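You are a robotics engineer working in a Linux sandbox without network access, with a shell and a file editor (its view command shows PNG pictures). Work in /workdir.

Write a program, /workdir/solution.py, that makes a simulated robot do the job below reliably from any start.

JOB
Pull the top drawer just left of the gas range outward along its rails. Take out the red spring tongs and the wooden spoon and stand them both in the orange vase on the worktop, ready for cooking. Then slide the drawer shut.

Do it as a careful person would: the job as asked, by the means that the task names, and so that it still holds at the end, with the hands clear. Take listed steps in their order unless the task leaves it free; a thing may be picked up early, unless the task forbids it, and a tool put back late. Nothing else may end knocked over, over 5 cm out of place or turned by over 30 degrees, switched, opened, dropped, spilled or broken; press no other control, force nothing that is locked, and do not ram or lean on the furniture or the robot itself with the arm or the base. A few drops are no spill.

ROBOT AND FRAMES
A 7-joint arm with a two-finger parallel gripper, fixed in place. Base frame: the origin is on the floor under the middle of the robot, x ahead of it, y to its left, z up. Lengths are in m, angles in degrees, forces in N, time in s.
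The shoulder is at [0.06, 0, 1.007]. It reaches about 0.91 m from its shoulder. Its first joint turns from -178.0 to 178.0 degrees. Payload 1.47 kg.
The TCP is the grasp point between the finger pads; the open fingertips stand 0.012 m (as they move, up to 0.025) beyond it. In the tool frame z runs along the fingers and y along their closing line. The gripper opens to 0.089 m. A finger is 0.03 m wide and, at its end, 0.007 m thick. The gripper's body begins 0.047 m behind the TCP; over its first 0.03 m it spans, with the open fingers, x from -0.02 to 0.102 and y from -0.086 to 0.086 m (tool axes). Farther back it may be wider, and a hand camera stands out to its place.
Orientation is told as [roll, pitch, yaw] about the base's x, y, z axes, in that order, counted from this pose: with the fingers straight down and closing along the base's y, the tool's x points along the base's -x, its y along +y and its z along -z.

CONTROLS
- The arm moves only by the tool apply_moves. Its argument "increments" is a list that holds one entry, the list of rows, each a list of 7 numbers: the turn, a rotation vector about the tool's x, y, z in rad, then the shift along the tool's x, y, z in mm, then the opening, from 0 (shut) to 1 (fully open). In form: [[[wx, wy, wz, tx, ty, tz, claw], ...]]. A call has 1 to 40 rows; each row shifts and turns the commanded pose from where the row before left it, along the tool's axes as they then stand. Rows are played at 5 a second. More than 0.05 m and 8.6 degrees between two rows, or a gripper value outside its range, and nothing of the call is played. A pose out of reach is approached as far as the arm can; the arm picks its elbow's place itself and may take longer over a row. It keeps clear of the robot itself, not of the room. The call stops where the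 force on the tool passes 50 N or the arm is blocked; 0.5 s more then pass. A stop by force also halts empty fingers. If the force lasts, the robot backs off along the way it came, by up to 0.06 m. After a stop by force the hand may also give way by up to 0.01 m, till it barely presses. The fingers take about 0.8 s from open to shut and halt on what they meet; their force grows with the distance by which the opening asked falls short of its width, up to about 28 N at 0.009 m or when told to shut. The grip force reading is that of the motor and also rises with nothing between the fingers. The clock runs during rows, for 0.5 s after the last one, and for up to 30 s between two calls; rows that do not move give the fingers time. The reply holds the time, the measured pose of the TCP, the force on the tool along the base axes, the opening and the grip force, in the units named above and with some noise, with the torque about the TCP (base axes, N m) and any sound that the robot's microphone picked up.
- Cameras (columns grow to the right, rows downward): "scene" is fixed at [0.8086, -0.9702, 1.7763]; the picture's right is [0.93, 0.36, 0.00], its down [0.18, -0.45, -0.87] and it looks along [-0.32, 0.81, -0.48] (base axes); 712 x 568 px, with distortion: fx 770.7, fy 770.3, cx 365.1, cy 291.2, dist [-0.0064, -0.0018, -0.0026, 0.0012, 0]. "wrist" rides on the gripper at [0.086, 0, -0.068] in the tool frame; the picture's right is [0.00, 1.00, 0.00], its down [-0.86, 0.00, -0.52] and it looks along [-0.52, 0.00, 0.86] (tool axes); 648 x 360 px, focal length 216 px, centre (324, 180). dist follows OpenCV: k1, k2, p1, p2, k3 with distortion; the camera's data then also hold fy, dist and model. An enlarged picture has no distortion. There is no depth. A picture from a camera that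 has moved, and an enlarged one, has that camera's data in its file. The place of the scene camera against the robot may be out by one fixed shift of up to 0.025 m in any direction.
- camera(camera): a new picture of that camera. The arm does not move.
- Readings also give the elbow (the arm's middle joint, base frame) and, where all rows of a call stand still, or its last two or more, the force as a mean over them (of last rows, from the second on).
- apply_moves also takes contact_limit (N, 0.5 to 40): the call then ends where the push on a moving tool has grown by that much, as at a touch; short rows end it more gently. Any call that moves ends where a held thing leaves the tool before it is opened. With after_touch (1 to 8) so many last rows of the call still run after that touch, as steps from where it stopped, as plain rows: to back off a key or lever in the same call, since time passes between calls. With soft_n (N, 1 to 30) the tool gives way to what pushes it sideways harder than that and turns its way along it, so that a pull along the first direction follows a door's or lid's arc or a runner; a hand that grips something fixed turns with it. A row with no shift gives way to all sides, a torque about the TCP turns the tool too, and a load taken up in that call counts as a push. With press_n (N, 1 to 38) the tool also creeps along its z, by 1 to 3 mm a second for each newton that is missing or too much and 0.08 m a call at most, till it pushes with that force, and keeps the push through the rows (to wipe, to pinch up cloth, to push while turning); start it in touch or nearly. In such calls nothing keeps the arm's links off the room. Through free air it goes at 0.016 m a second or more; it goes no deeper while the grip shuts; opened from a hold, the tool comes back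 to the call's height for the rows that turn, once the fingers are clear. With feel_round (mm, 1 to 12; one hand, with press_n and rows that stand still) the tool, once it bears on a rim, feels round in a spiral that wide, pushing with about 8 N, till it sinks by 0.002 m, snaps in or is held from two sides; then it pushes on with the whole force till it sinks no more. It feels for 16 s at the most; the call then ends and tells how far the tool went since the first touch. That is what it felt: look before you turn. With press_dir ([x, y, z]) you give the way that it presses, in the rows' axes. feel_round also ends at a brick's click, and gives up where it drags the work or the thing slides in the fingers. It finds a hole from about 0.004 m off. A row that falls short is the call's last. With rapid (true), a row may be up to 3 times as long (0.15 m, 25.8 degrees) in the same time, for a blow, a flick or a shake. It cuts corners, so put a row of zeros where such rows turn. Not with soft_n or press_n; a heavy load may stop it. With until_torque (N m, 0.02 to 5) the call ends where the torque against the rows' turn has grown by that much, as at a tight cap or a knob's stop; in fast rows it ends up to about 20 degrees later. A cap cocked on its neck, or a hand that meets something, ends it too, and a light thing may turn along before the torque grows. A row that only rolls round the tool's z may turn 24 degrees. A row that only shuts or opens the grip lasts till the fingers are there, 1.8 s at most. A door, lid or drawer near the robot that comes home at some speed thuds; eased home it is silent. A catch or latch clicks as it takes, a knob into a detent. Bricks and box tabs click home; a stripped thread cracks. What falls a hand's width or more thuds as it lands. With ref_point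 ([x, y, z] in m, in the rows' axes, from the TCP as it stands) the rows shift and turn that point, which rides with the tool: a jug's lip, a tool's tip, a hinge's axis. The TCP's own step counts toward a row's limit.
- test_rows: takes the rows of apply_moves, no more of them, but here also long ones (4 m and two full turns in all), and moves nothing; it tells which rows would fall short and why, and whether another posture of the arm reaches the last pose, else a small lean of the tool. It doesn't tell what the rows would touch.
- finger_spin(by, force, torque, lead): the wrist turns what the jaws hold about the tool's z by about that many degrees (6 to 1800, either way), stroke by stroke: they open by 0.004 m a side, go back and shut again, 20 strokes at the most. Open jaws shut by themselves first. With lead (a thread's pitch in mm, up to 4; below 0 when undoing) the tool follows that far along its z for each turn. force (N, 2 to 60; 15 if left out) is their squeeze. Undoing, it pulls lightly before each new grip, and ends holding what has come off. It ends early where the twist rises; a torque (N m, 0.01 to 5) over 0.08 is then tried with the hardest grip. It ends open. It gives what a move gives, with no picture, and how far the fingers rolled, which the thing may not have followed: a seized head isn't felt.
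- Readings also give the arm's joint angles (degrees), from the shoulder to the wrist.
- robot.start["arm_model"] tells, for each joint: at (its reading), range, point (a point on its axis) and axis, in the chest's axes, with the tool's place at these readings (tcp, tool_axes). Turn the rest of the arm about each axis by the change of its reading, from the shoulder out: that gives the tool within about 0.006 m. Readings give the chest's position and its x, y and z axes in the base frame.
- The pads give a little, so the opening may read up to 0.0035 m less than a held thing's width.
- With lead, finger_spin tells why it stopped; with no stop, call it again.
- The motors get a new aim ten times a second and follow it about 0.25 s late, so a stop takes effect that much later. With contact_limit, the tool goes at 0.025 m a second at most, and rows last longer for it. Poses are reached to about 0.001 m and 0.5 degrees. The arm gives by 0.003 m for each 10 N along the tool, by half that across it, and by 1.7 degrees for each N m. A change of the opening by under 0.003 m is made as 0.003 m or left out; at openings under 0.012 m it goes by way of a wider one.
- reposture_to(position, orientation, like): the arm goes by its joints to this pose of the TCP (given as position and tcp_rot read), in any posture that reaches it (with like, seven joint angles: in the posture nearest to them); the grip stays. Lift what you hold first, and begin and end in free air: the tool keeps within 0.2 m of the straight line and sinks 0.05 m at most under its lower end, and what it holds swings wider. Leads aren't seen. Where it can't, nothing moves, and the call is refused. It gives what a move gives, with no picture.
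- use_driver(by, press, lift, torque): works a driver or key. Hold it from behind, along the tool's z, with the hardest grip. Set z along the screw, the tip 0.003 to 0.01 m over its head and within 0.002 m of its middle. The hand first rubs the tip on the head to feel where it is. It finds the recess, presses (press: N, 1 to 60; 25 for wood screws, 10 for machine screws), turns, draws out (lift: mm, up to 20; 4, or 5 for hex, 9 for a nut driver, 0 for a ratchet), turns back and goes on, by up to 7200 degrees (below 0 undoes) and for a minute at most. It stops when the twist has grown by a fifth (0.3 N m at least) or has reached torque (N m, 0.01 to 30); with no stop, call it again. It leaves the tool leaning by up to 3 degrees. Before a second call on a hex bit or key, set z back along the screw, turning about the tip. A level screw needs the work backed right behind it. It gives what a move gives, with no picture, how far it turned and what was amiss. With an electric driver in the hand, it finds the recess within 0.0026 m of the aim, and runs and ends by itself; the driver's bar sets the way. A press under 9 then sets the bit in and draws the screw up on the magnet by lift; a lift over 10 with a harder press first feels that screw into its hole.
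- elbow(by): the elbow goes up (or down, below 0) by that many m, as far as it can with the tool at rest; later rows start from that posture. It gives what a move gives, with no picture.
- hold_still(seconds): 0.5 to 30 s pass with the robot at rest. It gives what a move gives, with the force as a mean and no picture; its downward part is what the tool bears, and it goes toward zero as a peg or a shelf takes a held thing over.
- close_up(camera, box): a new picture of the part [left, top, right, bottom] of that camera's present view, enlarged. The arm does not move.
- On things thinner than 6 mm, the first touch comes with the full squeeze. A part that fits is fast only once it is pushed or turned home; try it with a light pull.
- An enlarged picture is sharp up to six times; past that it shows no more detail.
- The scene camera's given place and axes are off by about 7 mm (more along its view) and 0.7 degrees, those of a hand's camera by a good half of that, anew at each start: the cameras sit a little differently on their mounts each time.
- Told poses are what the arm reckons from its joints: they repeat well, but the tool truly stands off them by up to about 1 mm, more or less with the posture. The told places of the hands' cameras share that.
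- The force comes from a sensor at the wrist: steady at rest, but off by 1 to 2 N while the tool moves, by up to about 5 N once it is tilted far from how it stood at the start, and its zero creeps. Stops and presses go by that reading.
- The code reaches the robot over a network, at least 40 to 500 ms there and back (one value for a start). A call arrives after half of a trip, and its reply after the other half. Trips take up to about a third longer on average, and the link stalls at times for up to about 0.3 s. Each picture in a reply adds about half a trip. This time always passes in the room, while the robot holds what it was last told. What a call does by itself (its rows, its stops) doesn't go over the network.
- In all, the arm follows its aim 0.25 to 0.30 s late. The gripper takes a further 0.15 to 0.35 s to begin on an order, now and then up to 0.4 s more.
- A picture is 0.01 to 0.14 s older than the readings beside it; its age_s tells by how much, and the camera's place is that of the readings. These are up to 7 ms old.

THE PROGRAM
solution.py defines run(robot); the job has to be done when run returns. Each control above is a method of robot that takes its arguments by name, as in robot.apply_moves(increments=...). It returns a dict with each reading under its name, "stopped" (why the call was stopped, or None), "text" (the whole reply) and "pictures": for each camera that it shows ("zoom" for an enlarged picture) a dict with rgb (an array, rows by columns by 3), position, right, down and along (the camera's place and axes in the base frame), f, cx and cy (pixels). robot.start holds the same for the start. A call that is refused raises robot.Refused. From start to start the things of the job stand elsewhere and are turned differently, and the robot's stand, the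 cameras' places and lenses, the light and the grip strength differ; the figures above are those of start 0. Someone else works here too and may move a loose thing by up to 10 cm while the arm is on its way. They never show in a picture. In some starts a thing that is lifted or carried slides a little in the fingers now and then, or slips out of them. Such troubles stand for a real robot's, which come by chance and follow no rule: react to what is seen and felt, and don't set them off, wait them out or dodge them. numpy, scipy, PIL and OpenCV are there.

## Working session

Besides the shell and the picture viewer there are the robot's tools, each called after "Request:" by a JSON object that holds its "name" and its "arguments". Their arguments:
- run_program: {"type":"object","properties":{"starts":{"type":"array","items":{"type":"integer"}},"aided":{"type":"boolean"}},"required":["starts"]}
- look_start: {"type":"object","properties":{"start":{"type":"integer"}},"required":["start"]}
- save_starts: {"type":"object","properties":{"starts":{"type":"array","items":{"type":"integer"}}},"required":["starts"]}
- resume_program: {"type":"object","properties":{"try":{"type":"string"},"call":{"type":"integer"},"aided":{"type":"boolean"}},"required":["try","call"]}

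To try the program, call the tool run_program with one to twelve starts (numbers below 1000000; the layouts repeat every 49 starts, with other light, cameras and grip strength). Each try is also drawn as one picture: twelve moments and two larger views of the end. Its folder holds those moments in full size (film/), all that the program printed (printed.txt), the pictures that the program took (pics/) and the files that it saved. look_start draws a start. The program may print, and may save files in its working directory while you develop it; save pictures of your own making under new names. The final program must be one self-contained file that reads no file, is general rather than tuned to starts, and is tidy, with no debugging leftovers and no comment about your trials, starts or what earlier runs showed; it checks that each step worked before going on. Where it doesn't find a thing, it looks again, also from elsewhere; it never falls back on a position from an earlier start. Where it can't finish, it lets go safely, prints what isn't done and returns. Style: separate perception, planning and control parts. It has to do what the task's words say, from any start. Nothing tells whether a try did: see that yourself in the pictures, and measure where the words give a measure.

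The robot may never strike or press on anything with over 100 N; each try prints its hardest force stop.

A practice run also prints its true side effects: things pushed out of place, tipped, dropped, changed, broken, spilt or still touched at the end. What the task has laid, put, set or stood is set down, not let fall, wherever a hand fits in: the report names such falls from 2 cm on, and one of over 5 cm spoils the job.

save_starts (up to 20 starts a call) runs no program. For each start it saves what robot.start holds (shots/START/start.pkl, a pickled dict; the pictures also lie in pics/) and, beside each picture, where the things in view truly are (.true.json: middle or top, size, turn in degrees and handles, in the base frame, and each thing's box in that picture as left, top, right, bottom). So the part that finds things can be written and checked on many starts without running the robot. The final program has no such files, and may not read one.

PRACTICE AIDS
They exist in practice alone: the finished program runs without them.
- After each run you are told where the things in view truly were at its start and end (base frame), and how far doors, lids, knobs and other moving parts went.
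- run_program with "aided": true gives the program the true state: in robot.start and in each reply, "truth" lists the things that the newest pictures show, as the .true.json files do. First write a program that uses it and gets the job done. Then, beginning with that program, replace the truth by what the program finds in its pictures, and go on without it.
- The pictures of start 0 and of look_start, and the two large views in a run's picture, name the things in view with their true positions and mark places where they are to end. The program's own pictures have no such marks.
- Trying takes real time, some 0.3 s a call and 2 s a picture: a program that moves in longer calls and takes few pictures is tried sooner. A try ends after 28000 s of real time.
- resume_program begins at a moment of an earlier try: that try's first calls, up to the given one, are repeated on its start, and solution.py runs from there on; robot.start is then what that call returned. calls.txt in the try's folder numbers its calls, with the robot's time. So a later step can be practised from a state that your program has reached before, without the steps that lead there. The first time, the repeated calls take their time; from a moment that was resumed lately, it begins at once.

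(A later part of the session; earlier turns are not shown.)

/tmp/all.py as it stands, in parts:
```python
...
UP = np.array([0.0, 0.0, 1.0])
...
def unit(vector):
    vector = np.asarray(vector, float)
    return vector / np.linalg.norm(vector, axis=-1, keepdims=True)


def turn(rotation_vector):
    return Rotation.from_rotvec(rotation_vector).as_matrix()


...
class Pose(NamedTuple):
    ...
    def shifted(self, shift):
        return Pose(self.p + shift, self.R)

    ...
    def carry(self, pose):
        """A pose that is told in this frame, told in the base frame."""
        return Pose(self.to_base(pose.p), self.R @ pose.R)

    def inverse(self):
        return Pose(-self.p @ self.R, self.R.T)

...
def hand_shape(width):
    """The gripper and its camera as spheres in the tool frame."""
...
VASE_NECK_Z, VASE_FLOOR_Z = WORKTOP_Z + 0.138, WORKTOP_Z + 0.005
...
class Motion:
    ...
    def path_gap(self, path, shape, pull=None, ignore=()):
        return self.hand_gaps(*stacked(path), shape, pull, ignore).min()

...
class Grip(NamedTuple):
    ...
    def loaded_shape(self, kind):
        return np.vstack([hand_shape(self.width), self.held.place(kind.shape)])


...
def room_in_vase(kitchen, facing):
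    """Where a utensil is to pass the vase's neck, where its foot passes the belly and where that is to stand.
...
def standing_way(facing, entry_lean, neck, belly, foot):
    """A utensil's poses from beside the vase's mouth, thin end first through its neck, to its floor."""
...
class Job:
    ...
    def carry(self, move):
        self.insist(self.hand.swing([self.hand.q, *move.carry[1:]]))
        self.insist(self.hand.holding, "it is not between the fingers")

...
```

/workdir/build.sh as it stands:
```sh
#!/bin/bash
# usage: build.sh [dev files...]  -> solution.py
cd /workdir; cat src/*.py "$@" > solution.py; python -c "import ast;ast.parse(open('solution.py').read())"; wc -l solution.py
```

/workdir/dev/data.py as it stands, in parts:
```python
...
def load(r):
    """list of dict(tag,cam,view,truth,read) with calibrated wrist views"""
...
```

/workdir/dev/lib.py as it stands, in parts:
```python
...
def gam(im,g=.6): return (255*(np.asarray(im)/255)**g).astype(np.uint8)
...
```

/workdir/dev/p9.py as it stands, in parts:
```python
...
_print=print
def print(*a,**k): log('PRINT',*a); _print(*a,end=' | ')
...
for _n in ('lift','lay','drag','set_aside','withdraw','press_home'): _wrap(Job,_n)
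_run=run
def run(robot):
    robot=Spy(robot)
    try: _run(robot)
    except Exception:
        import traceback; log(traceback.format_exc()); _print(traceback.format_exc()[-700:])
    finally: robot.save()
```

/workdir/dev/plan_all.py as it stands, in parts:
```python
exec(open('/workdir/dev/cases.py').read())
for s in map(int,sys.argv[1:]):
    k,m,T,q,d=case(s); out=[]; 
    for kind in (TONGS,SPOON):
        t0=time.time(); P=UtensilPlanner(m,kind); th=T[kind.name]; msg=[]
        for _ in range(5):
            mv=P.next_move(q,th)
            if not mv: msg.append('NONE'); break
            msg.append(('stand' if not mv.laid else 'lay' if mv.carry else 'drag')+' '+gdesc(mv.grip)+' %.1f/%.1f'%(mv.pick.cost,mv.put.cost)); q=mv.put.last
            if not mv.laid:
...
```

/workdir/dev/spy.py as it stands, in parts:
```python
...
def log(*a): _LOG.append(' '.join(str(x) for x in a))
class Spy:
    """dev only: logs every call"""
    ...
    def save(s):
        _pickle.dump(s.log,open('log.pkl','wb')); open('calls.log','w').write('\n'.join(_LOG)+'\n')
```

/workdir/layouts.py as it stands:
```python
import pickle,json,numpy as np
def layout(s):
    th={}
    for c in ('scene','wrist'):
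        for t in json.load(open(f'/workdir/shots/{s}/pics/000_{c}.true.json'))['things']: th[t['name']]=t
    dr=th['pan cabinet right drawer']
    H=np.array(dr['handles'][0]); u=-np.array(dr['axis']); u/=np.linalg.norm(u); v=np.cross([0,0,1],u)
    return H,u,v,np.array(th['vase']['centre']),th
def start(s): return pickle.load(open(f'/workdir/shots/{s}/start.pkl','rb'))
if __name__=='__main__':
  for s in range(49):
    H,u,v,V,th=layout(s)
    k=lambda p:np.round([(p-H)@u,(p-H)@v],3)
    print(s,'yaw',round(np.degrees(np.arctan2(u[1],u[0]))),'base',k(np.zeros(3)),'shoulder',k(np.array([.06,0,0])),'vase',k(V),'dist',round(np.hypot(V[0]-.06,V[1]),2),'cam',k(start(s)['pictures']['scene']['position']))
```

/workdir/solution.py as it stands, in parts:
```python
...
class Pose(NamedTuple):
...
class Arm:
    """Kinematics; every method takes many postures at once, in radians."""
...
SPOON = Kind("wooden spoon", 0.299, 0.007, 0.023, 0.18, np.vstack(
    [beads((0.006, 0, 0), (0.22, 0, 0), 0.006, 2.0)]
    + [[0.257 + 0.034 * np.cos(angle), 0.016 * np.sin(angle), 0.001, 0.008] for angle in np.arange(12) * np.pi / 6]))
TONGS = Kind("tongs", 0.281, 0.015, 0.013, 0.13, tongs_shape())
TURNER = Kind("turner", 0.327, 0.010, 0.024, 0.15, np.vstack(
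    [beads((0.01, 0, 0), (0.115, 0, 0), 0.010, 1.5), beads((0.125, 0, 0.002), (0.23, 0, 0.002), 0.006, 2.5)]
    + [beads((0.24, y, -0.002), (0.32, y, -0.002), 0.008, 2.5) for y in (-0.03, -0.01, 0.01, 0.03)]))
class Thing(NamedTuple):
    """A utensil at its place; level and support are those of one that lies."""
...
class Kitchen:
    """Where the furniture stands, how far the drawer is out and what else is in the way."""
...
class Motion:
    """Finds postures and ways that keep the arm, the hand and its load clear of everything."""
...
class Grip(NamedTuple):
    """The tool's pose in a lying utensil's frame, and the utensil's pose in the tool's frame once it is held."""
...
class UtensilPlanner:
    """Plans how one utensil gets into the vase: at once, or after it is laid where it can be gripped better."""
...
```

Request:
{"name": "run_program", "arguments": {"starts": [57,59,60,61,64,65,68,70,71,72,76,77], "aided": true}}

```text
start 57: the program ran to its end; ended at 288 s after 135 calls; force stops 0; side effects: none; picture: runs/014_start57/film.png
truly, at the start (base frame, m): pan cabinet right drawer middle [0.759, -0.197, 0.77], slid to 0.0 (shut 0.0, open 0.4); vase middle [0.656, 0.034, 1.0], turned -36.0 degrees
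truly, at the end (base frame, m): pan cabinet right drawer middle [0.759, -0.197, 0.77], slid to 0.0 (shut 0.0, open 0.4); tongs middle [0.671, 0.041, 1.061], turned -33.0 degrees; vase middle [0.656, 0.034, 1.0], turned -36.0 degrees; wooden spoon middle [0.637, 0.043, 1.059], turned 150.0 degrees
truly, parts that move: pan cabinet right drawer slides from 0 (shut) to 400 (open) mm: 0 at the start, 0 to 380.6 on the way, 0 at the end; pan cabinet right door turns from 0 (shut) to 100 (open) degrees: 0 at the start, 0 to 0 on the way, 0 at the end; left front burner knob turns from 0 (shut) to 180 (open) degrees: 0 at the start, 0 to 0 on the way, 0 at the end; pan cabinet left drawer slides from 0 (shut) to 400 (open) mm: 0 at the start, 0 to 0 on the way, 0 at the end
T:stand L215 t10 W:drag L135 t-10 W:lay L175 t-0 W:stand L190 t30 Done: both utensils stand in the vase and the drawer is shut. |

start 59: the program ran to its end; ended at 374 s after 144 calls; force stops 0; side effects: none; picture: runs/014_start59/film.png
truly, at the start (base frame, m): pan cabinet right drawer middle [0.809, 0.103, 0.77], slid to 0.0 (shut 0.0, open 0.4); vase middle [0.736, 0.214, 1.0], turned 116.0 degrees
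truly, at the end (base frame, m): pan cabinet right drawer middle [0.809, 0.103, 0.77], slid to 0.0 (shut 0.0, open 0.4); tongs middle [0.809, 0.214, 1.063], turned 14.0 degrees; vase middle [0.803, 0.197, 1.0], turned 123.0 degrees; wooden spoon middle [0.817, 0.123, 0.74], turned 0.0 degrees
truly, parts that move: pan cabinet right drawer slides from 0 (shut) to 400 (open) mm: 0 at the start, 0 to 391.8 on the way, 0 at the end; left front burner knob turns from 0 (shut) to 180 (open) degrees: 0 at the start, 0 to 0 on the way, 0 at the end; pan cabinet left drawer slides from 0 (shut) to 400 (open) mm: 0 at the start, 0 to 0 on the way, 0 at the end; pan cabinet right door turns from 0 (shut) to 100 (open) degrees: 0 at the start, 0 to 0 on the way, 0 at the end; left rear burner knob turns from 0 (shut) to 180 (open) degrees: 0 at the start, 0 to 0 on the way, 0 at the end
T:drag L95 t-0 The tongs: stopped in row 7: the force on the tool changed by as much as was asked; the commanded pose now lies on the row's line, as far along as the tool got | T:drag L95 t-0 The tongs: stopped in row 8: the force on the tool changed by as much as was asked; the commanded pose now lies on the row's line, as far along as the tool got | T:drag L135 t-20 T:stand L195 t-10 W:drag L155 t-0 Not done: no grip on the wooden spoon is within reach |

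start 60: the program ran to its end; ended at 193 s after 103 calls; force stops 0; side effects: none; picture: runs/014_start60/film.png
truly, at the start (base frame, m): pan cabinet right drawer middle [0.433, -0.711, 0.77], slid to 0.0 (shut 0.0, open 0.4); vase middle [0.354, -0.737, 1.0], turned -103.0 degrees
truly, at the end (base frame, m): pan cabinet right drawer middle [0.433, -0.711, 0.77], slid to 0.0 (shut 0.0, open 0.4); tongs middle [0.365, -0.753, 1.063], turned -123.0 degrees; vase middle [0.354, -0.737, 1.0], turned -103.0 degrees; wooden spoon middle [0.361, -0.731, 1.066], turned -117.0 degrees
truly, parts that move: pan cabinet right drawer slides from 0 (shut) to 400 (open) mm: 0 at the start, 0 to 390.3 on the way, 0 at the end; left front burner knob turns from 0 (shut) to 180 (open) degrees: 0 at the start, 0 to 0 on the way, 0 at the end; pan cabinet right door turns from 0 (shut) to 100 (open) degrees: 0 at the start, 0 to 0 on the way, 0 at the end; left rear burner knob turns from 0 (shut) to 180 (open) degrees: 0 at the start, 0 to 0 on the way, 0 at the end
T:stand L215 t10 W:stand L200 t-10 Done: both utensils stand in the vase and the drawer is shut. |

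start 61: the program ran to its end; ended at 261 s after 119 calls; force stops 0; side effects: none; picture: runs/014_start61/film.png
truly, at the start (base frame, m): pan cabinet right drawer middle [0.709, -0.397, 0.77], slid to 0.0 (shut 0.0, open 0.4); vase middle [0.767, -0.261, 1.0], turned -88.0 degrees; rubber glove middle [0.508, -0.005, 0.905]; rubber glove middle [0.508, 0.126, 0.905]
truly, at the end (base frame, m): pan cabinet right drawer middle [0.709, -0.397, 0.77], slid to 0.0 (shut 0.0, open 0.4); tongs middle [0.779, -0.246, 1.063], turned 5.0 degrees; vase middle [0.767, -0.261, 1.0], turned -88.0 degrees; wooden spoon middle [0.746, -0.26, 1.057], turned -180.0 degrees; rubber glove middle [0.508, -0.005, 0.905]; rubber glove middle [0.508, 0.126, 0.905]
truly, parts that move: pan cabinet right drawer slides from 0 (shut) to 400 (open) mm: 0 at the start, 0 to 386.2 on the way, 0 at the end; left front burner knob turns from 0 (shut) to 180 (open) degrees: 0 at the start, 0 to 0 on the way, 0 at the end; left rear burner knob turns from 0 (shut) to 180 (open) degrees: 0 at the start, 0 to 0 on the way, 0 at the end; pan cabinet right door turns from 0 (shut) to 100 (open) degrees: 0 at the start, 0 to 0 on the way, 0 at the end; pan cabinet left drawer slides from 0 (shut) to 400 (open) mm: 0 at the start, 0 to 0 on the way, 0 at the end
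T:drag L115 t-0 T:stand L195 t-0 W:stand L200 t10 Done: both utensils stand in the vase and the drawer is shut. |

start 64: the program ran to its end; ended at 287 s after 157 calls; force stops 0; side effects: none; picture: runs/014_start64/film.png
truly, at the start (base frame, m): pan cabinet right drawer middle [0.709, -0.397, 0.77], slid to 0.0 (shut 0.0, open 0.4); vase middle [0.791, -0.237, 1.0], turned 50.0 degrees
truly, at the end (base frame, m): pan cabinet right drawer middle [0.709, -0.397, 0.77], slid to 0.0 (shut 0.0, open 0.4); tongs middle [0.808, -0.233, 1.061], turned -53.0 degrees; vase middle [0.791, -0.238, 1.0], turned 50.0 degrees; wooden spoon middle [0.772, -0.251, 1.065], turned -64.0 degrees
truly, parts that move: pan cabinet right drawer slides from 0 (shut) to 400 (open) mm: 0 at the start, 0 to 386.1 on the way, 0 at the end; left front burner knob turns from 0 (shut) to 180 (open) degrees: 0 at the start, 0 to 0 on the way, 0 at the end; left rear burner knob turns from 0 (shut) to 180 (open) degrees: 0 at the start, 0 to 0 on the way, 0 at the end; pan cabinet right door turns from 0 (shut) to 100 (open) degrees: 0 at the start, 0 to 0 on the way, 0 at the end; pan cabinet left drawer slides from 0 (shut) to 400 (open) mm: 0 at the start, 0 to 0 on the way, 0 at the end
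T:stand L195 t-0 (retry) (retry) (retry) (retry) W:drag L135 t-10 W:stand L200 t-10 Done: both utensils stand in the vase and the drawer is shut. |

start 65: the program ran to its end; ended at 254 s after 102 calls; force stops 0; side effects: none; picture: runs/014_start65/film.png
truly, at the start (base frame, m): pan cabinet right drawer middle [0.575, -0.57, 0.77], slid to 0.0 (shut 0.0, open 0.4); vase middle [0.632, -0.527, 1.0], turned -94.0 degrees
truly, at the end (base frame, m): pan cabinet right drawer middle [0.575, -0.57, 0.77], slid to 0.0 (shut 0.0, open 0.4); tongs middle [0.651, -0.527, 1.063], turned -58.0 degrees; vase middle [0.632, -0.527, 1.0], turned -94.0 degrees; wooden spoon middle [0.599, -0.562, 0.74], turned -45.0 degrees
truly, parts that move: pan cabinet right drawer slides from 0 (shut) to 400 (open) mm: 0 at the start, 0 to 387 on the way, 0 at the end; left front burner knob turns from 0 (shut) to 180 (open) degrees: 0 at the start, 0 to 0 on the way, 0 at the end; left rear burner knob turns from 0 (shut) to 180 (open) degrees: 0 at the start, 0 to 0 on the way, 0 at the end; pan cabinet right door turns from 0 (shut) to 100 (open) degrees: 0 at the start, 0 to 0 on the way, 0 at the end; oven temperature knob turns from 0 (shut) to 260 (open) degrees: 0 at the start, 0 to 0 on the way, 0 at the end
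T:stand L195 t10 W:drag L155 t-10 Not done: no grip on the wooden spoon is within reach |

start 68: the program ran to its end; ended at 258 s after 104 calls; force stops 0; side effects: none; picture: runs/014_start68/film.png
truly, at the start (base frame, m): pan cabinet right drawer middle [0.809, -0.247, 0.77], slid to 0.0 (shut 0.0, open 0.4); vase middle [0.805, -0.133, 1.0], turned 104.0 degrees
truly, at the end (base frame, m): pan cabinet right drawer middle [0.809, -0.247, 0.77], slid to 0.0 (shut 0.0, open 0.4); tongs middle [0.806, -0.116, 1.064], turned 36.0 degrees; vase middle [0.805, -0.133, 1.0], turned 104.0 degrees
truly, parts that move: pan cabinet right drawer slides from 0 (shut) to 400 (open) mm: 0 at the start, 0 to 381.9 on the way, 0 at the end; pan cabinet right door turns from 0 (shut) to 100 (open) degrees: 0 at the start, 0 to 0 on the way, 0 at the end; pan cabinet left drawer slides from 0 (shut) to 400 (open) mm: 0 at the start, 0 to 0 on the way, 0 at the end
T:stand L195 t-0 W:drag L115 t-0 Not done: no grip on the wooden spoon is within reach |

start 70: the program ran to its end; ended at 232 s after 101 calls; force stops 0; side effects: none; picture: runs/014_start70/film.png
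truly, at the start (base frame, m): pan cabinet right drawer middle [0.711, 0.433, 0.77], slid to 0.0 (shut 0.0, open 0.4); vase middle [0.577, 0.434, 1.0], turned -59.0 degrees
truly, at the end (base frame, m): pan cabinet right drawer middle [0.711, 0.433, 0.77], slid to 0.0 (shut 0.0, open 0.4); tongs middle [0.569, 0.45, 1.063], turned 55.0 degrees; vase middle [0.577, 0.434, 1.0], turned -59.0 degrees
truly, parts that move: pan cabinet right drawer slides from 0 (shut) to 400 (open) mm: 0 at the start, 0 to 373.2 on the way, 0 at the end; left front burner knob turns from 0 (shut) to 180 (open) degrees: 0 at the start, 0 to 0 on the way, 0 at the end; left rear burner knob turns from 0 (shut) to 180 (open) degrees: 0 at the start, 0 to 0 on the way, 0 at the end; pan cabinet right door turns from 0 (shut) to 100 (open) degrees: 0 at the start, 0 to 0 on the way, 0 at the end
T:stand L195 t-10 W:drag L115 t-0 Not done: no grip on the wooden spoon is within reach |

start 71: the program ran to its end; ended at 312 s after 141 calls; force stops 0; side effects: none; picture: runs/014_start71/film.png
truly, at the start (base frame, m): pan cabinet right drawer middle [0.659, -0.447, 0.77], slid to 0.0 (shut 0.0, open 0.4); vase middle [0.786, -0.419, 1.0], turned 108.0 degrees; rubber glove middle [0.458, -0.055, 0.905]
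truly, at the end (base frame, m): pan cabinet right drawer middle [0.659, -0.447, 0.77], slid to 0.0 (shut 0.0, open 0.4); tongs middle [0.804, -0.426, 1.063], turned -72.0 degrees; vase middle [0.786, -0.42, 1.0], turned 108.0 degrees; wooden spoon middle [0.788, -0.399, 1.06], turned 89.0 degrees; rubber glove middle [0.458, -0.055, 0.905]
truly, parts that move: pan cabinet right drawer slides from 0 (shut) to 400 (open) mm: 0 at the start, 0 to 386.1 on the way, 0 at the end; left front burner knob turns from 0 (shut) to 180 (open) degrees: 0 at the start, 0 to 0 on the way, 0 at the end; left rear burner knob turns from 0 (shut) to 180 (open) degrees: 0 at the start, 0 to 0 on the way, 0 at the end; pan cabinet right door turns from 0 (shut) to 100 (open) degrees: 0 at the start, 0 to 0 on the way, 0 at the end
T:stand L195 t10 (retry) (retry) (retry) W:drag L115 t-0 W:stand L200 t-10 Done: both utensils stand in the vase and the drawer is shut. |

start 72: the program ran to its end; ended at 436 s after 183 calls; force stops 0; side effects: none; picture: runs/014_start72/film.png
truly, at the start (base frame, m): pan cabinet right drawer middle [0.447, 0.659, 0.77], slid to 0.0 (shut 0.0, open 0.4); vase middle [0.291, 0.746, 1.0], turned -34.0 degrees; rubber glove middle [0.055, 0.458, 0.905]
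truly, at the end (base frame, m): pan cabinet right drawer middle [0.447, 0.659, 0.77], slid to 0.0 (shut 0.0, open 0.4); tongs middle [0.275, 0.755, 1.062], turned 98.0 degrees; vase middle [0.291, 0.746, 1.0], turned -34.0 degrees; wooden spoon middle [0.304, 0.73, 1.059], turned -55.0 degrees; rubber glove middle [0.055, 0.458, 0.905]
truly, parts that move: pan cabinet right drawer slides from 0 (shut) to 400 (open) mm: 0 at the start, 0 to 387 on the way, 0 at the end; left front burner knob turns from 0 (shut) to 180 (open) degrees: 0 at the start, 0 to 0 on the way, 0 at the end; left rear burner knob turns from 0 (shut) to 180 (open) degrees: 0 at the start, 0 to 0 on the way, 0 at the end; pan cabinet right door turns from 0 (shut) to 100 (open) degrees: 0 at the start, 0 to 0 on the way, 0 at the end; pan cabinet left drawer slides from 0 (shut) to 400 (open) mm: 0 at the start, 0 to 0 on the way, 0 at the end
T:stand L215 t-0 (retry) The tongs: it cannot be stood in the vase as it is held | T:stand L195 t10 (retry) W:drag L135 t-10 W:lay L175 t-0 W:stand L200 t30 Done: both utensils stand in the vase and the drawer is shut. |

start 76: the program ran to its end; ended at 467 s after 229 calls; force stops 0; side effects: none; picture: runs/014_start76/film.png
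truly, at the start (base frame, m): pan cabinet right drawer middle [0.447, 0.659, 0.77], slid to 0.0 (shut 0.0, open 0.4); vase middle [0.27, 0.727, 1.0], turned -109.0 degrees
truly, at the end (base frame, m): pan cabinet right drawer middle [0.447, 0.659, 0.77], slid to 0.0 (shut 0.0, open 0.4); tongs middle [0.252, 0.731, 1.062], turned 119.0 degrees; vase middle [0.27, 0.727, 1.0], turned -109.0 degrees; wooden spoon middle [0.443, 0.487, 0.922], turned -180.0 degrees
truly, parts that move: pan cabinet right drawer slides from 0 (shut) to 400 (open) mm: 0 at the start, 0 to 389.2 on the way, 0 at the end; left front burner knob turns from 0 (shut) to 180 (open) degrees: 0 at the start, 0 to 0 on the way, 0 at the end; left rear burner knob turns from 0 (shut) to 180 (open) degrees: 0 at the start, 0 to 0 on the way, 0 at the end; pan cabinet right door turns from 0 (shut) to 100 (open) degrees: 0 at the start, 0 to 0 on the way, 0 at the end; pan cabinet left drawer slides from 0 (shut) to 400 (open) mm: 0 at the start, 0 to 0 on the way, 0 at the end
T:drag L135 t-0 T:stand L195 t-0 W:stand L200 t-0 The wooden spoon: stopped in row 5: the held thing left the tool; the commanded pose is now the measured one | W:stand L200 t-10 (retry) (retry) The wooden spoon: it cannot be stood in the vase as it is held | W:stand L190 t-10 (retry) (retry) The wooden spoon: it cannot be stood in the vase as it is held | W:stand L200 t10 (retry) The wooden spoon: it cannot be stood in the vase as it is held | Not done: no grip on the wooden spoon is within reach |

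start 77: the program ran to its end; ended at 238 s after 94 calls; force stops 0; side effects: none; picture: runs/014_start77/film.png
truly, at the start (base frame, m): pan cabinet right drawer middle [0.746, 0.398, 0.77], slid to 0.0 (shut 0.0, open 0.4); vase middle [0.774, 0.311, 1.0], turned 133.0 degrees
truly, at the end (base frame, m): pan cabinet right drawer middle [0.746, 0.398, 0.77], slid to 0.0 (shut 0.0, open 0.4); tongs middle [0.784, 0.326, 1.063], turned 3.0 degrees; vase middle [0.774, 0.311, 1.0], turned 133.0 degrees; wooden spoon middle [0.74, 0.422, 0.74], turned 45.0 degrees
truly, parts that move: pan cabinet right drawer slides from 0 (shut) to 400 (open) mm: 0 at the start, 0 to 389.6 on the way, 0 at the end; left front burner knob turns from 0 (shut) to 180 (open) degrees: 0 at the start, 0 to 0 on the way, 0 at the end; left rear burner knob turns from 0 (shut) to 180 (open) degrees: 0 at the start, 0 to 0 on the way, 0 at the end; pan cabinet right door turns from 0 (shut) to 100 (open) degrees: 0 at the start, 0 to 0 on the way, 0 at the end; pan cabinet left drawer slides from 0 (shut) to 400 (open) mm: 0 at the start, 0 to 0 on the way, 0 at the end
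T:stand L195 t-10 W:drag L175 t-10 Not done: no grip on the wooden spoon is within reach |
```

```bash
cd /workdir
grep -h "< survey" runs/014_*/calls.log | cut -c1-140; for s in 65 77; do echo == $s; grep -v "^  #\|^>" runs/014_start$s/calls.log | cut -c1-260; done
```

```text
< survey ('kitchen err', [-2, 0], np.float64(0.17), 'vase', [0, 1], 'cam', [0, -3, -4, 2], 'scene', [-16, 9, 3])
< survey ('kitchen err', [-2, 1], np.float64(-0.05), 'vase', [2, 0], 'cam', [2, 0, 4, -1], 'scene', [-8, -12, 5])
< survey ('kitchen err', [-1, -2], np.float64(0.11), 'vase', [1, -1], 'cam', [-5, -1, 6, -4], 'scene', [7, -16, 4])
< survey ('kitchen err', [1, -2], np.float64(0.0), 'vase', [-1, 0], 'cam', [-1, -1, -2, -6], 'scene', [4, -3, 7])
< survey ('kitchen err', [0, 4], np.float64(-0.24), 'vase', [0, -2], 'cam', [2, -4, 5, 4], 'scene', [7, -21, 4])
< survey ('kitchen err', [0, -2], np.float64(0.08), 'vase', [2, -1], 'cam', [1, -2, -3, 2], 'scene', [-18, 15, -9])
< survey ('kitchen err', [-1, 0], np.float64(-0.15), 'vase', [2, -1], 'cam', [0, 1, -4, 3], 'scene', [-10, 1, -6])
< survey ('kitchen err', [0, 1], np.float64(-0.18), 'vase', [0, 1], 'cam', [-3, -2, 6, 11], 'scene', [-14, -3, 1])
< survey ('kitchen err', [-2, 2], np.float64(0.08), 'vase', [2, 0], 'cam', [1, -5, -1, -4], 'scene', [3, -31, -11])
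< survey ('kitchen err', [0, 4], np.float64(-0.15), 'vase', [1, 1], 'cam', [-3, -2, 10, -3], 'scene', [16, 7, -1])
< survey ('kitchen err', [0, -2], np.float64(0.42), 'vase', [-4, -3], 'cam', [-4, -2, 0, 4], 'scene', [-27, 2, 21])
< survey ('kitchen err', [-1, -1], np.float64(0.04), 'vase', [1, 1], 'cam', [-3, -5, -4, -2], 'scene', [-6, 3, 0])
== 65
< survey ('kitchen err', [0, -2], np.float64(0.08), 'vase', [2, -1], 'cam', [1, -2, -3, 2], 'scene', [-18, 15, -9])
< slide_once goal 0.292 pull 0.290
< slide_once goal 0.390 pull 0.382
< track_vase (np.float64(0.002), [2, -1])
< look_over ('FOUND', ['floor', 'pull 0.387 true 0.387', 'ton [-3, 0, -3] tilt0 at [0.13, -0.05, -0.15, -0.03]', 'woo [1, 0, 0] tilt0 at [-0.21, 0.02, 0.09, 0.02]', 'tur [2, 0, -1] tilt0 at [-0.22, 0.11, 0.1, 0.11]'])
< aim [0, 0, 0]
< aim [-1, -1, 0]
< track_vase (np.float64(0.002), [2, -1])
< track_vase (np.float64(0.002), [2, -1])
< held_now ('', 'foot moved', [4, 0, -3], 'foot-vase', [3, -5, 200], 'true handle in model', [114, -1, -1], 'true foot z', 1.125)
< held_now ('', 'foot moved', [4, 1, -12], 'foot-vase', [-8, 14, 15], 'true handle in model', [113, 0, -7], 'true foot z', 0.936)
< try_to_stand True
< track_vase (np.float64(0.001), [2, -1])
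< check_vase [('ton', 'foot', [-18, 25, 7], 'handle', [115, 0, 11], [0.928, 1.198])]
< track_vase (np.float64(0.001), [2, -1])
< look_over ('FOUND', ['floor', 'pull 0.390 true 0.387', 'tur [-2, 1, 6] tilt0 at [-0.22, 0.11, 0.1, 0.11]', 'woo [-2, 2, 2] tilt0 at [-0.21, 0.02, 0.09, 0.02]'])
< aim [-1, -1, 0]
< aim [-2, -2, 0]
< track_vase (np.float64(0.001), [2, -1])
< look_over ('FOUND', ['floor', 'pull 0.387 true 0.387', 'tur [1, 1, -1] tilt0 at [-0.22, 0.11, 0.1, 0.11]', 'woo [1, 0, 1] tilt0 at [-0.3, 0.02, -0.0, 0.02]'])
< track_vase (np.float64(0.001), [2, -1])
< look_over ('FOUND', ['floor', 'pull 0.387 true 0.387', 'tur [1, 1, -1] tilt0 at [-0.22, 0.11, 0.1, 0.11]', 'woo [1, -1, 1] tilt0 at [-0.3, 0.02, -0.0, 0.02]'])
< slide_once goal 0.000 pull 0.000
PRINT Not done: no grip on the wooden spoon is within reach
== 77
< survey ('kitchen err', [-1, -1], np.float64(0.04), 'vase', [1, 1], 'cam', [-3, -5, -4, -2], 'scene', [-6, 3, 0])
< slide_once goal 0.390 pull 0.386
< track_vase (np.float64(0.001), [1, 1])
< look_over ('FOUND', ['floor', 'pull 0.389 true 0.390', 'ton [1, -1, -2] tilt0 at [-0.25, -0.05, 0.03, -0.06]', 'woo [1, 0, 0] tilt0 at [-0.23, 0.02, 0.07, 0.02]', 'tur [0, -1, 4] tilt0 at [-0.25, 0.11, 0.08, 0.11]'])
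< aim [1, -1, 0]
< aim [1, -1, 0]
< track_vase (np.float64(0.001), [1, 1])
< track_vase (np.float64(0.002), [1, 1])
< held_now ('', 'foot moved', [11, 1, 14], 'foot-vase', [23, 4, 187], 'true handle in model', [123, -2, 3], 'true foot z', 1.121)
< track_vase (np.float64(0.002), [1, 1])
< held_now ('', 'foot moved', [8, 1, 14], 'foot-vase', [8, 0, 199], 'true handle in model', [120, -1, 3], 'true foot z', 1.13)
< held_now ('', 'foot moved', [0, 0, -14], 'foot-vase', [-35, -3, 7], 'true handle in model', [117, -1, -13], 'true foot z', 0.928)
< try_to_stand True
< track_vase (np.float64(0.001), [1, 1])
< check_vase [('ton', 'foot', [-24, 4, 5], 'handle', [117, -4, -7], [0.928, 1.199])]
< track_vase (np.float64(0.001), [1, 1])
< look_over ('FOUND', ['floor', 'pull 0.388 true 0.390', 'tur [3, -1, -1] tilt0 at [-0.25, 0.11, 0.08, 0.11]', 'woo [3, 0, 0] tilt0 at [-0.23, 0.02, 0.07, 0.02]'])
< aim [0, 0, 0]
< aim [1, -1, 0]
< track_vase (np.float64(0.001), [1, 1])
< look_over ('FOUND', ['floor', 'pull 0.388 true 0.390', 'tur [3, 0, -2] tilt0 at [-0.25, 0.11, 0.08, 0.11]', 'woo [0, 1, 0] tilt13 at [-0.31, 0.02, -0.01, 0.02]'])
< track_vase (np.float64(0.002), [1, 1])
< look_over ('FOUND', ['floor', 'pull 0.388 true 0.390', 'tur [2, -1, -1] tilt0 at [-0.25, 0.11, 0.08, 0.11]', 'woo [6, 0, 0] tilt13 at [-0.31, 0.02, -0.01, 0.02]'])
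< slide_once goal 0.000 pull 0.000
PRINT Not done: no grip on the wooden spoon is within reach
```

```bash
cd /workdir && python - <<'E'
f='/workdir/dev/p9.py'; s=open(f).read()
s=s.replace("_run=run\n","""_STATES=[]
def _state(what,k,q,**more):
    pl=lambda D:{n:(t.pose.p,t.pose.R) for n,t in D.items()}
    _STATES.append(dict(what=what,place=k.place,vase=k.vase,pull=k.pull,lying=pl(k.lying),standing=pl(k.standing),snags=k.snags,q=q,line=len(_LOG),**more))
_nm=UtensilPlanner.next_move
def _nm2(s,now,thing):
    _state('move',s.motion.kitchen,now,kind=thing.kind.name); r=_nm(s,now,thing); _STATES[-1]['ok']=bool(r); return r
UtensilPlanner.next_move=_nm2
_sh=stand_held
def stand_held(m,now,kind,grip):
    _state('held',m.kitchen,now,kind=kind.name,grip=(tuple(grip.tool),tuple(grip.held),*grip[2:])); r=_sh(m,now,kind,grip); _STATES[-1]['ok']=bool(r); return r
_run=run
""")
s=s.replace("finally: robot.save()","finally: robot.save(); _pickle.dump(_STATES,open('states.pkl','wb'))")
open(f,'w').write(s)
open('/workdir/dev/replay.py','w').write('''"""replay.py RUN [solution file]: runs the traced program against the logged replies; writes states.pkl into the run dir"""
import sys,pickle,os
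run_=sys.argv[1]; L=pickle.load(open(f'/workdir/runs/{run_}/log.pkl','rb'))
class Rob:
    class Refused(Exception): pass
    start=L[0][2]; n=0
    def __getattr__(s,name):
        def g(**kw):
            c,k,rep=L[s.n+1]
            if c!=name or (name=='reposture_to' and max(abs(a-b) for a,b in zip(kw['like'],k['like']))>.5):
                if name=='reposture_to': raise s.Refused('replay')
                raise SystemExit(f'diverged at {s.n+1}: {name} vs {c}')
            s.n+=1; return rep
        return g
os.makedirs('/tmp/rp/'+run_,exist_ok=True); os.chdir('/tmp/rp/'+run_)
exec(compile(open(sys.argv[2] if len(sys.argv)>2 else '/workdir/solution.py').read(),'solution','exec'))
Spy.save=lambda s:open('calls.log','w').write('\\n'.join(_LOG))
try: run(Rob())
finally: pickle.dump(_STATES,open(f'/workdir/runs/{run_}/states.pkl','wb')); _print(run_,len(_STATES))
''')
open('/workdir/dev/states.py','w').write('''exec(open('/workdir/dev/cases.py').read())
KINDS={k.name:k for k in (TONGS,SPOON,TURNER)}
def states(run): return pickle.load(open(f'/workdir/runs/{run}/states.pkl','rb'))
def restore(run,S):
    s=int(run.split('start')[1]); st=start_of(s%49); k=Kitchen(S['place'],S['vase']); k.pull=S['pull']; k.snags=S['snags']
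    k.lying={n:Thing(KINDS[n],Pose(*p)) for n,p in S['lying'].items()}; k.standing={n:Thing(KINDS[n],Pose(*p)) for n,p in S['standing'].items()}
    m=Motion(Arm(st),k,np.array(st['pictures']['scene']['position'])); g=S.get('grip')
    return k,m,S['q'],KINDS[S['kind']],g and Grip(Pose(*g[0]),Pose(*g[1]),*g[2:])
''')
E
./build.sh dev/spy.py dev/p9.py; cp solution.py /tmp/sol014.py; export OMP_NUM_THREADS=1
time (ls runs | grep 014_ | xargs -P2 -I{} sh -c 'python dev/replay.py {} /tmp/sol014.py 2>&1 | tail -c 60')
```

```text
2344 solution.py
s stand in the vase and the drawer is shut. | 014_start57 4
s stand in the vase and the drawer is shut. | 014_start60 2
no grip on the wooden spoon is within reach | 014_start59 7
s stand in the vase and the drawer is shut. | 014_start61 3
s stand in the vase and the drawer is shut. | 014_start64 7
no grip on the wooden spoon is within reach | 014_start65 4
no grip on the wooden spoon is within reach | 014_start68 4
no grip on the wooden spoon is within reach | 014_start70 4
s stand in the vase and the drawer is shut. | 014_start71 6
s stand in the vase and the drawer is shut. | 014_start72 7
no grip on the wooden spoon is within reach | 014_start77 4
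o grip on the wooden spoon is within reach | 014_start76 13
real	6m5.079s
user	11m50.602s
sys	0m5.754s
```

```bash
cd /workdir && for s in 64 76; do echo == $s; grep -v "^>\|track_vase\|< aim\|#.*repos" runs/014_start$s/calls.log | awk '/held_now/{p=1} p' | sed 's/the force on the tool changed.*//; s/q \[[^]]*\]//; s/np.float64//g; s/true handle in model/h/' | cut -c1-150 | head -$((s==64?32:62)) | tail -$((s==64?32:36)); done
```

```text
== 64
< held_now ('', 'foot moved', [-2, 0, 4], 'foot-vase', [-13, -9, 198], 'h', [116, 0, -5], 'true foot z', 1.122)
  #47 apply t84  [0.7157, -0.2303, 1.2488] F [0.2, 1.0, -1.2] w 0.0039   {'contact_limit': 3} STOP stopped in row 4: 
< held_now ('', 'foot moved', [-1, 0, 5], 'foot-vase', [-2, -9, 154], 'h', [117, 0, -4], 'true foot z', 1.079)
  #50 apply t88  [0.6859, -0.1406, 1.2916] F [0.0, 0.6, -1.3] w 0.0039     
< try_to_stand False
  #53 apply t91  [0.7075, -0.2362, 1.2926] F [-0.1, 0.3, -1.1] w 0.0039     
< held_now ('', 'foot moved', [-3, 0, 1], 'foot-vase', [-12, 0, 198], 'h', [114, 0, -6], 'true foot z', 1.121)
  #56 apply t97  [0.7243, -0.2401, 1.2213] F [-1.1, 1.5, 0.6] w 0.0039   {'contact_limit': 3} STOP stopped in row 6: 
< held_now ('', 'foot moved', [-2, 0, 1], 'foot-vase', [6, -4, 126], 'h', [116, 1, -6], 'true foot z', 1.051)
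  #59 apply t101  [0.6602, -0.1604, 1.2886] F [-0.1, 0.5, -1.2] w 0.0039     
< try_to_stand False
  #62 apply t104  [0.7073, -0.2384, 1.2905] F [0.0, 0.8, -1.0] w 0.0039     
< held_now ('', 'foot moved', [3, 0, -6], 'foot-vase', [-14, 0, 190], 'h', [115, 1, -8], 'true foot z', 1.113)
  #65 apply t110  [0.727, -0.2432, 1.2274] F [-0.8, 1.7, 1.4] w 0.0039   {'contact_limit': 3} STOP stopped in row 6: 
< held_now ('', 'foot moved', [4, 0, -8], 'foot-vase', [8, -4, 126], 'h', [117, 1, -7], 'true foot z', 1.051)
  #68 apply t113  [0.6598, -0.1618, 1.2932] F [0.4, 0.6, -1.3] w 0.0039     
< try_to_stand False
  #71 apply t117  [0.7084, -0.2397, 1.2958] F [0.3, 0.5, -1.3] w 0.0039     
< held_now ('', 'foot moved', [4, 0, -9], 'foot-vase', [-10, -2, 195], 'h', [116, 0, -7], 'true foot z', 1.12)
  #74 apply t122  [0.7257, -0.2437, 1.2283] F [-1.3, 1.4, 1.8] w 0.0039   {'contact_limit': 3} STOP stopped in row 6: 
< held_now ('', 'foot moved', [3, 0, -10], 'foot-vase', [4, -5, 127], 'h', [116, 1, -8], 'true foot z', 1.052)
  #77 apply t126  [0.66, -0.1622, 1.2939] F [0.0, 0.4, -1.3] w 0.0039     
< try_to_stand False
  #80 apply t129  [0.7081, -0.2392, 1.2966] F [0.0, 0.8, -1.4] w 0.0039     
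< held_now ('', 'foot moved', [3, 0, -3], 'foot-vase', [-6, -10, 198], 'h', [115, 1, -3], 'true foot z', 1.121)
  #83 apply t140  [0.7719, -0.2566, 1.1198] F [-0.2, 2.0, -1.9] w 0.0039   {'contact_limit': 3} STOP stopped in row 13: 
< held_now ('', 'foot moved', [0, 0, -18], 'foot-vase', [-13, 19, 13], 'h', [115, 2, -9], 'true foot z', 0.934)
  #86 apply t142  [0.7721, -0.2576, 1.1216] F [-0.1, 0.4, 0.0] w 0.0239     
  #87 apply t144  [0.7144, -0.1641, 1.139] F [-0.1, 0.4, -0.4] w 0.0239     
< try_to_stand True
  #88 apply t146  [0.7145, -0.164, 1.1393] F [0.2, 0.4, 0.0] w 0.0888     
< check_vase [('ton', 'foot', [-3, 28, 5], 'handle', [117, 7, 6], [0.928, 1.199])]
== 76
  #98 apply t187  [0.4282, 0.3343, 0.7609] F [0.0, -0.3, 0.2] w 0.0264     
  #99 apply t188  [0.4274, 0.3353, 0.761] F [0.3, 0.0, 0.4] w 0.0108     
  #100 apply t200  [0.4261, 0.2533, 1.0339] F [0.3, -0.1, -0.5] w 0.0108   {'contact_limit': 10}  
  #104 apply t206  [0.2849, 0.6943, 1.3055] F [-0.2, 0.0, -0.6] w 0.0108     
< held_now ('', 'foot moved', [-6, 0, 53], 'foot-vase', [-12, 40, 210], 'h', [89, -1, 29], 'true foot z', 1.113)
  #107 apply t209  [0.2856, 0.6932, 1.3041] F [0.0, -0.2, -0.5] w 0.0108     
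< held_now ('', 'foot moved', [-17, 0, 60], 'foot-vase', [9, -6, 206], 'h', [82, -2, 34], 'true foot z', 1.111)
  #110 apply t210  [0.283, 0.6967, 1.2964] F [0.0, -0.1, -0.2] w 0.0108     
< held_now ('', 'foot moved', [-14, 0, 55], 'foot-vase', [12, -16, 195], 'h', [82, -1, 30], 'true foot z', 1.105)
  #113 apply t217  [0.2727, 0.7077, 1.1868] F [-0.1, 0.0, -0.5] w 0.0108   {'contact_limit': 3} STOP stopped in row 7: 
< held_now ('', 'foot moved', [-10, 0, 55], 'foot-vase', [15, -15, 81], 'h', [89, -1, 36], 'true foot z', 1.002)
  #116 apply t221  [0.3191, 0.6141, 1.2958] F [0.0, -0.1, -0.5] w 0.0108     
< try_to_stand False
  #119 apply t225  [0.2623, 0.6387, 1.2925] F [-0.1, -0.2, -0.4] w 0.0108     
< held_now ('', 'foot moved', [-12, 0, 31], 'foot-vase', [8, -50, 197], 'h', [82, -2, 23], 'true foot z', 1.097)
  #122 apply t227  [0.265, 0.6375, 1.2858] F [-0.6, 0.1, -0.3] w 0.0108     
< held_now ('', 'foot moved', [-16, 0, 30], 'foot-vase', [0, -30, 199], 'h', [79, -1, 22], 'true foot z', 1.092)
< try_to_stand False
< carry_out RAISES it cannot be stood in the vase as it is held
PRINT The wooden spoon: it cannot be stood in the vase as it is held
< held_now ('', 'foot moved', [-17, 0, 31], 'foot-vase', [0, -29, 200], 'h', [77, -1, 23], 'true foot z', 1.092)
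  #129 apply t235  [0.4168, 0.5422, 0.9738] F [0.3, 0.0, -0.2] w 0.0108     
  #130 apply t237  [0.4183, 0.542, 0.9451] F [0.1, 0.0, -0.2] w 0.0108   {'contact_limit': 5} STOP stopped in row 3: 
  #131 apply t238  [0.4176, 0.5431, 0.9457] F [0.1, -0.1, 0.1] w 0.0264     
  #132 apply t242  [0.4179, 0.5419, 1.0157] F [0.2, 0.1, 0.2] w 0.0264     
  #134 apply t244  [0.4179, 0.542, 1.0161] F [0.2, 0.1, 0.2] w 0.0888     
< look_over ('FOUND', ['worktop', 'pull 0.389 true 0.389', 'tur [-6, 1, 2] tilt0 at [-0.31, 0.11, 0.02, 0.11]', 'woo [5, -3, 3] tilt0 at [0.01, -0.15,
  #137 apply t251 cpu3 [0.3862, 0.527, 1.1871] F [0.2, -0.1, 0.2] w 0.026     
  #140 apply t256  [0.4251, 0.5391, 0.9774] F [0.2, -0.1, 0.4] w 0.026   {'contact_limit': 10}  
  #142 apply t259  [0.425, 0.5413, 0.9423] F [0.3, -0.1, 0.9] w 0.026   {'contact_limit': 3} STOP stopped in row 4: 
  #143 apply t260  [0.425, 0.5412, 0.9423] F [0.2, 0.1, 0.6] w 0.026     
  #144 apply t261  [0.425, 0.5413, 0.943] F [0.1, 0.1, 0.3] w 0.0108     
  #145 apply t267  [0.4259, 0.5388, 1.0368] F [0.2, 0.0, -0.3] w 0.0108   {'contact_limit': 10}  
  #149 apply t273  [0.2665, 0.6892, 1.2973] F [-0.1, -0.2, -0.2] w 0.0108     
< held_now ('', 'foot moved', [-3, 0, -2], 'foot-vase', [0, -16, 200], 'h', [82, -2, -8], 'true foot z', 1.106)
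  #152 apply t280  [0.266, 0.7162, 1.1707] F [0.4, -0.3, -0.6] w 0.0108   {'contact_limit': 3} STOP stopped in row 8: 
```

```bash
cd /workdir && cat > /tmp/t14.py <<'E'
exec(open('/workdir/dev/states.py').read())
for s in (59,65,68,70,76,77):
    run='014_start%d'%s; S=[x for x in states(run) if x['what']=='move' and not x['ok']][0]; k,m,q,kind,_=restore(run,S)
    T=k.standing['tongs'].pose; nk=T.p+T.R[:,0]*(VASE_NECK_Z-T.p[2])/T.R[2,0]
    outward=unit((k.vase-m.arm.shoulder)*[1,1,0]); A=np.array([outward,np.cross(UP,outward)])
    print(s,'dist %.2f'%np.linalg.norm((k.vase-m.arm.shoulder)[:2]),'tongs foot',(A@(T.p-k.vase)*1e3).round(),'neck',(A@(nk-k.vase)*1e3).round(),'normal',(A@T.R[:,2]).round(2))
    grip=UtensilPlanner(m,SPOON).standing_grips[0]; tool=grip.held.inverse(); hand=hand_shape(grip.width); opened=hand_shape(.06); out=[]
    for swing in np.radians(np.arange(-100,101,40)):
        f=turn(swing*UP)@outward; room=room_in_vase(k,f); way=[p.carry(tool) for p in standing_way(f,0*f,*room)]
        away=[way[-1].shifted(-b*f) for b in (0,.025,.05)]
        out.append('[%.0f n%s f%s h%.0f o%.0f l%.0f]'%(np.degrees(swing),(A@(room[0]-k.vase)*1e3).round().astype(int),(A@(room[2]-k.vase)*1e3).round().astype(int),m.path_gap(way,hand)*1e3,m.path_gap(away,opened)*1e3,1e3*m.path_gap(way[:4],grip.loaded_shape(SPOON))))
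    print('   ',' '.join(out))
E
cat > /tmp/t15.py <<'E'
exec(open('/workdir/dev/lib.py').read())
L=pickle.load(open('/workdir/runs/014_start76/log.pkl','rb')); ims=[]
for n in (105,106,120,121):
    p=list(L[n][2]['pictures'].values())[0]; im=gam(p['rgb'],.7); ims.append(cv2.resize(im,(int(im.shape[1]*340/im.shape[0]),340),interpolation=cv2.INTER_AREA))
save('/tmp/v/a.png',np.hstack(ims))
E
export OMP_NUM_THREADS=1; python /tmp/t14.py; python /tmp/t15.py
```

```text
59 dist 0.77 tongs foot [-21. -11.] neck [ 2. -5.] normal [-0.99 -0.  ]
    [-100 n[14 -4] f[27  4] h-8 o5 l-7] [-60 n[14 -4] f[27  4] h-3 o0 l-1] [-20 n[14 -4] f[27  4] h2 o-1 l15] [20 n[14 -4] f[26 -7] h2 o0 l15] [60 n[14 -4] f[26 -7] h-3 o3 l-1] [100 n[14 -4] f[26 -7] h-8 o5 l-5]
65 dist 0.78 tongs foot [-31.   6.] neck [-3.  0.] normal [ 0.96 -0.21]
    [-100 n[14 -1] f[25  9] h-12 o6 l-5] [-60 n[14 -1] f[25  9] h-4 o-0 l1] [-20 n[13 -6] f[ 24 -11] h3 o0 l13] [20 n[13 -6] f[ 24 -11] h-7 o-0 l7] [60 n[13 -6] f[ 18 -20] h-10 o5 l-4] [100 n[13 -6] f[ 24 -11] h-10 o6 l-6]
68 dist 0.76 tongs foot [-21. -10.] neck [-3.  1.] normal [-0.75 -0.64]
    [-100 n[ 8 11] f[15 22] h-6 o2 l3] [-60 n[ 8 11] f[15 22] h-8 o5 l-4] [-20 n[ 8 11] f[15 22] h-7 o4 l-5] [20 n[ 8 11] f[15 22] h-3 o-0 l11] [60 n[ 8 11] f[15 22] h-2 o0 l13] [100 n[ 8 11] f[15 22] h-7 o3 l-6]
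70 dist 0.68 tongs foot [-18.  -6.] neck [2. 1.] normal [-0.95 -0.28]
    [-100 n[12  6] f[24 12] h-10 o6 l-6] [-60 n[12  6] f[17 21] h-11 o5 l-5] [-20 n[12  6] f[17 21] h-4 o-1 l8] [20 n[12  6] f[24 12] h4 o-0 l14] [60 n[12  6] f[27  2] h-3 o-0 l6] [100 n[12  6] f[27  2] h-11 o5 l-6]
76 dist 0.75 tongs foot [-11.   1.] neck [ 4. 10.] normal [-0.76 -0.64]
    [-100 n[ 7 12] f[13 24] h-12 o-0 l-22] [-60 n[ 7 12] f[13 24] h-10 o5 l-9] [-20 n[ 7 12] f[13 24] h-7 o-1 l-9] [20 n[-14   2] f[-21 -17] h-5 o5 l12] [60 n[-14   2] f[-21 -17] h-4 o-4 l7] [100 n[-14   2] f[-21 -17] h-10 o-5 l4]
77 dist 0.78 tongs foot [-21.  13.] neck [4. 1.] normal [-0.92  0.33]
    [-100 n[14  0] f[25 10] h-13 o6 l-3] [-60 n[14  0] f[25 10] h-4 o-2 l9] [-20 n[14  0] f[25 10] h2 o0 l12] [20 n[13 -6] f[ 19 -19] h-4 o-3 l9] [60 n[13 -6] f[ 19 -19] h-10 o5 l-5] [100 n[14  0] f[ 25 -11] h-3 o6 l-4]
```

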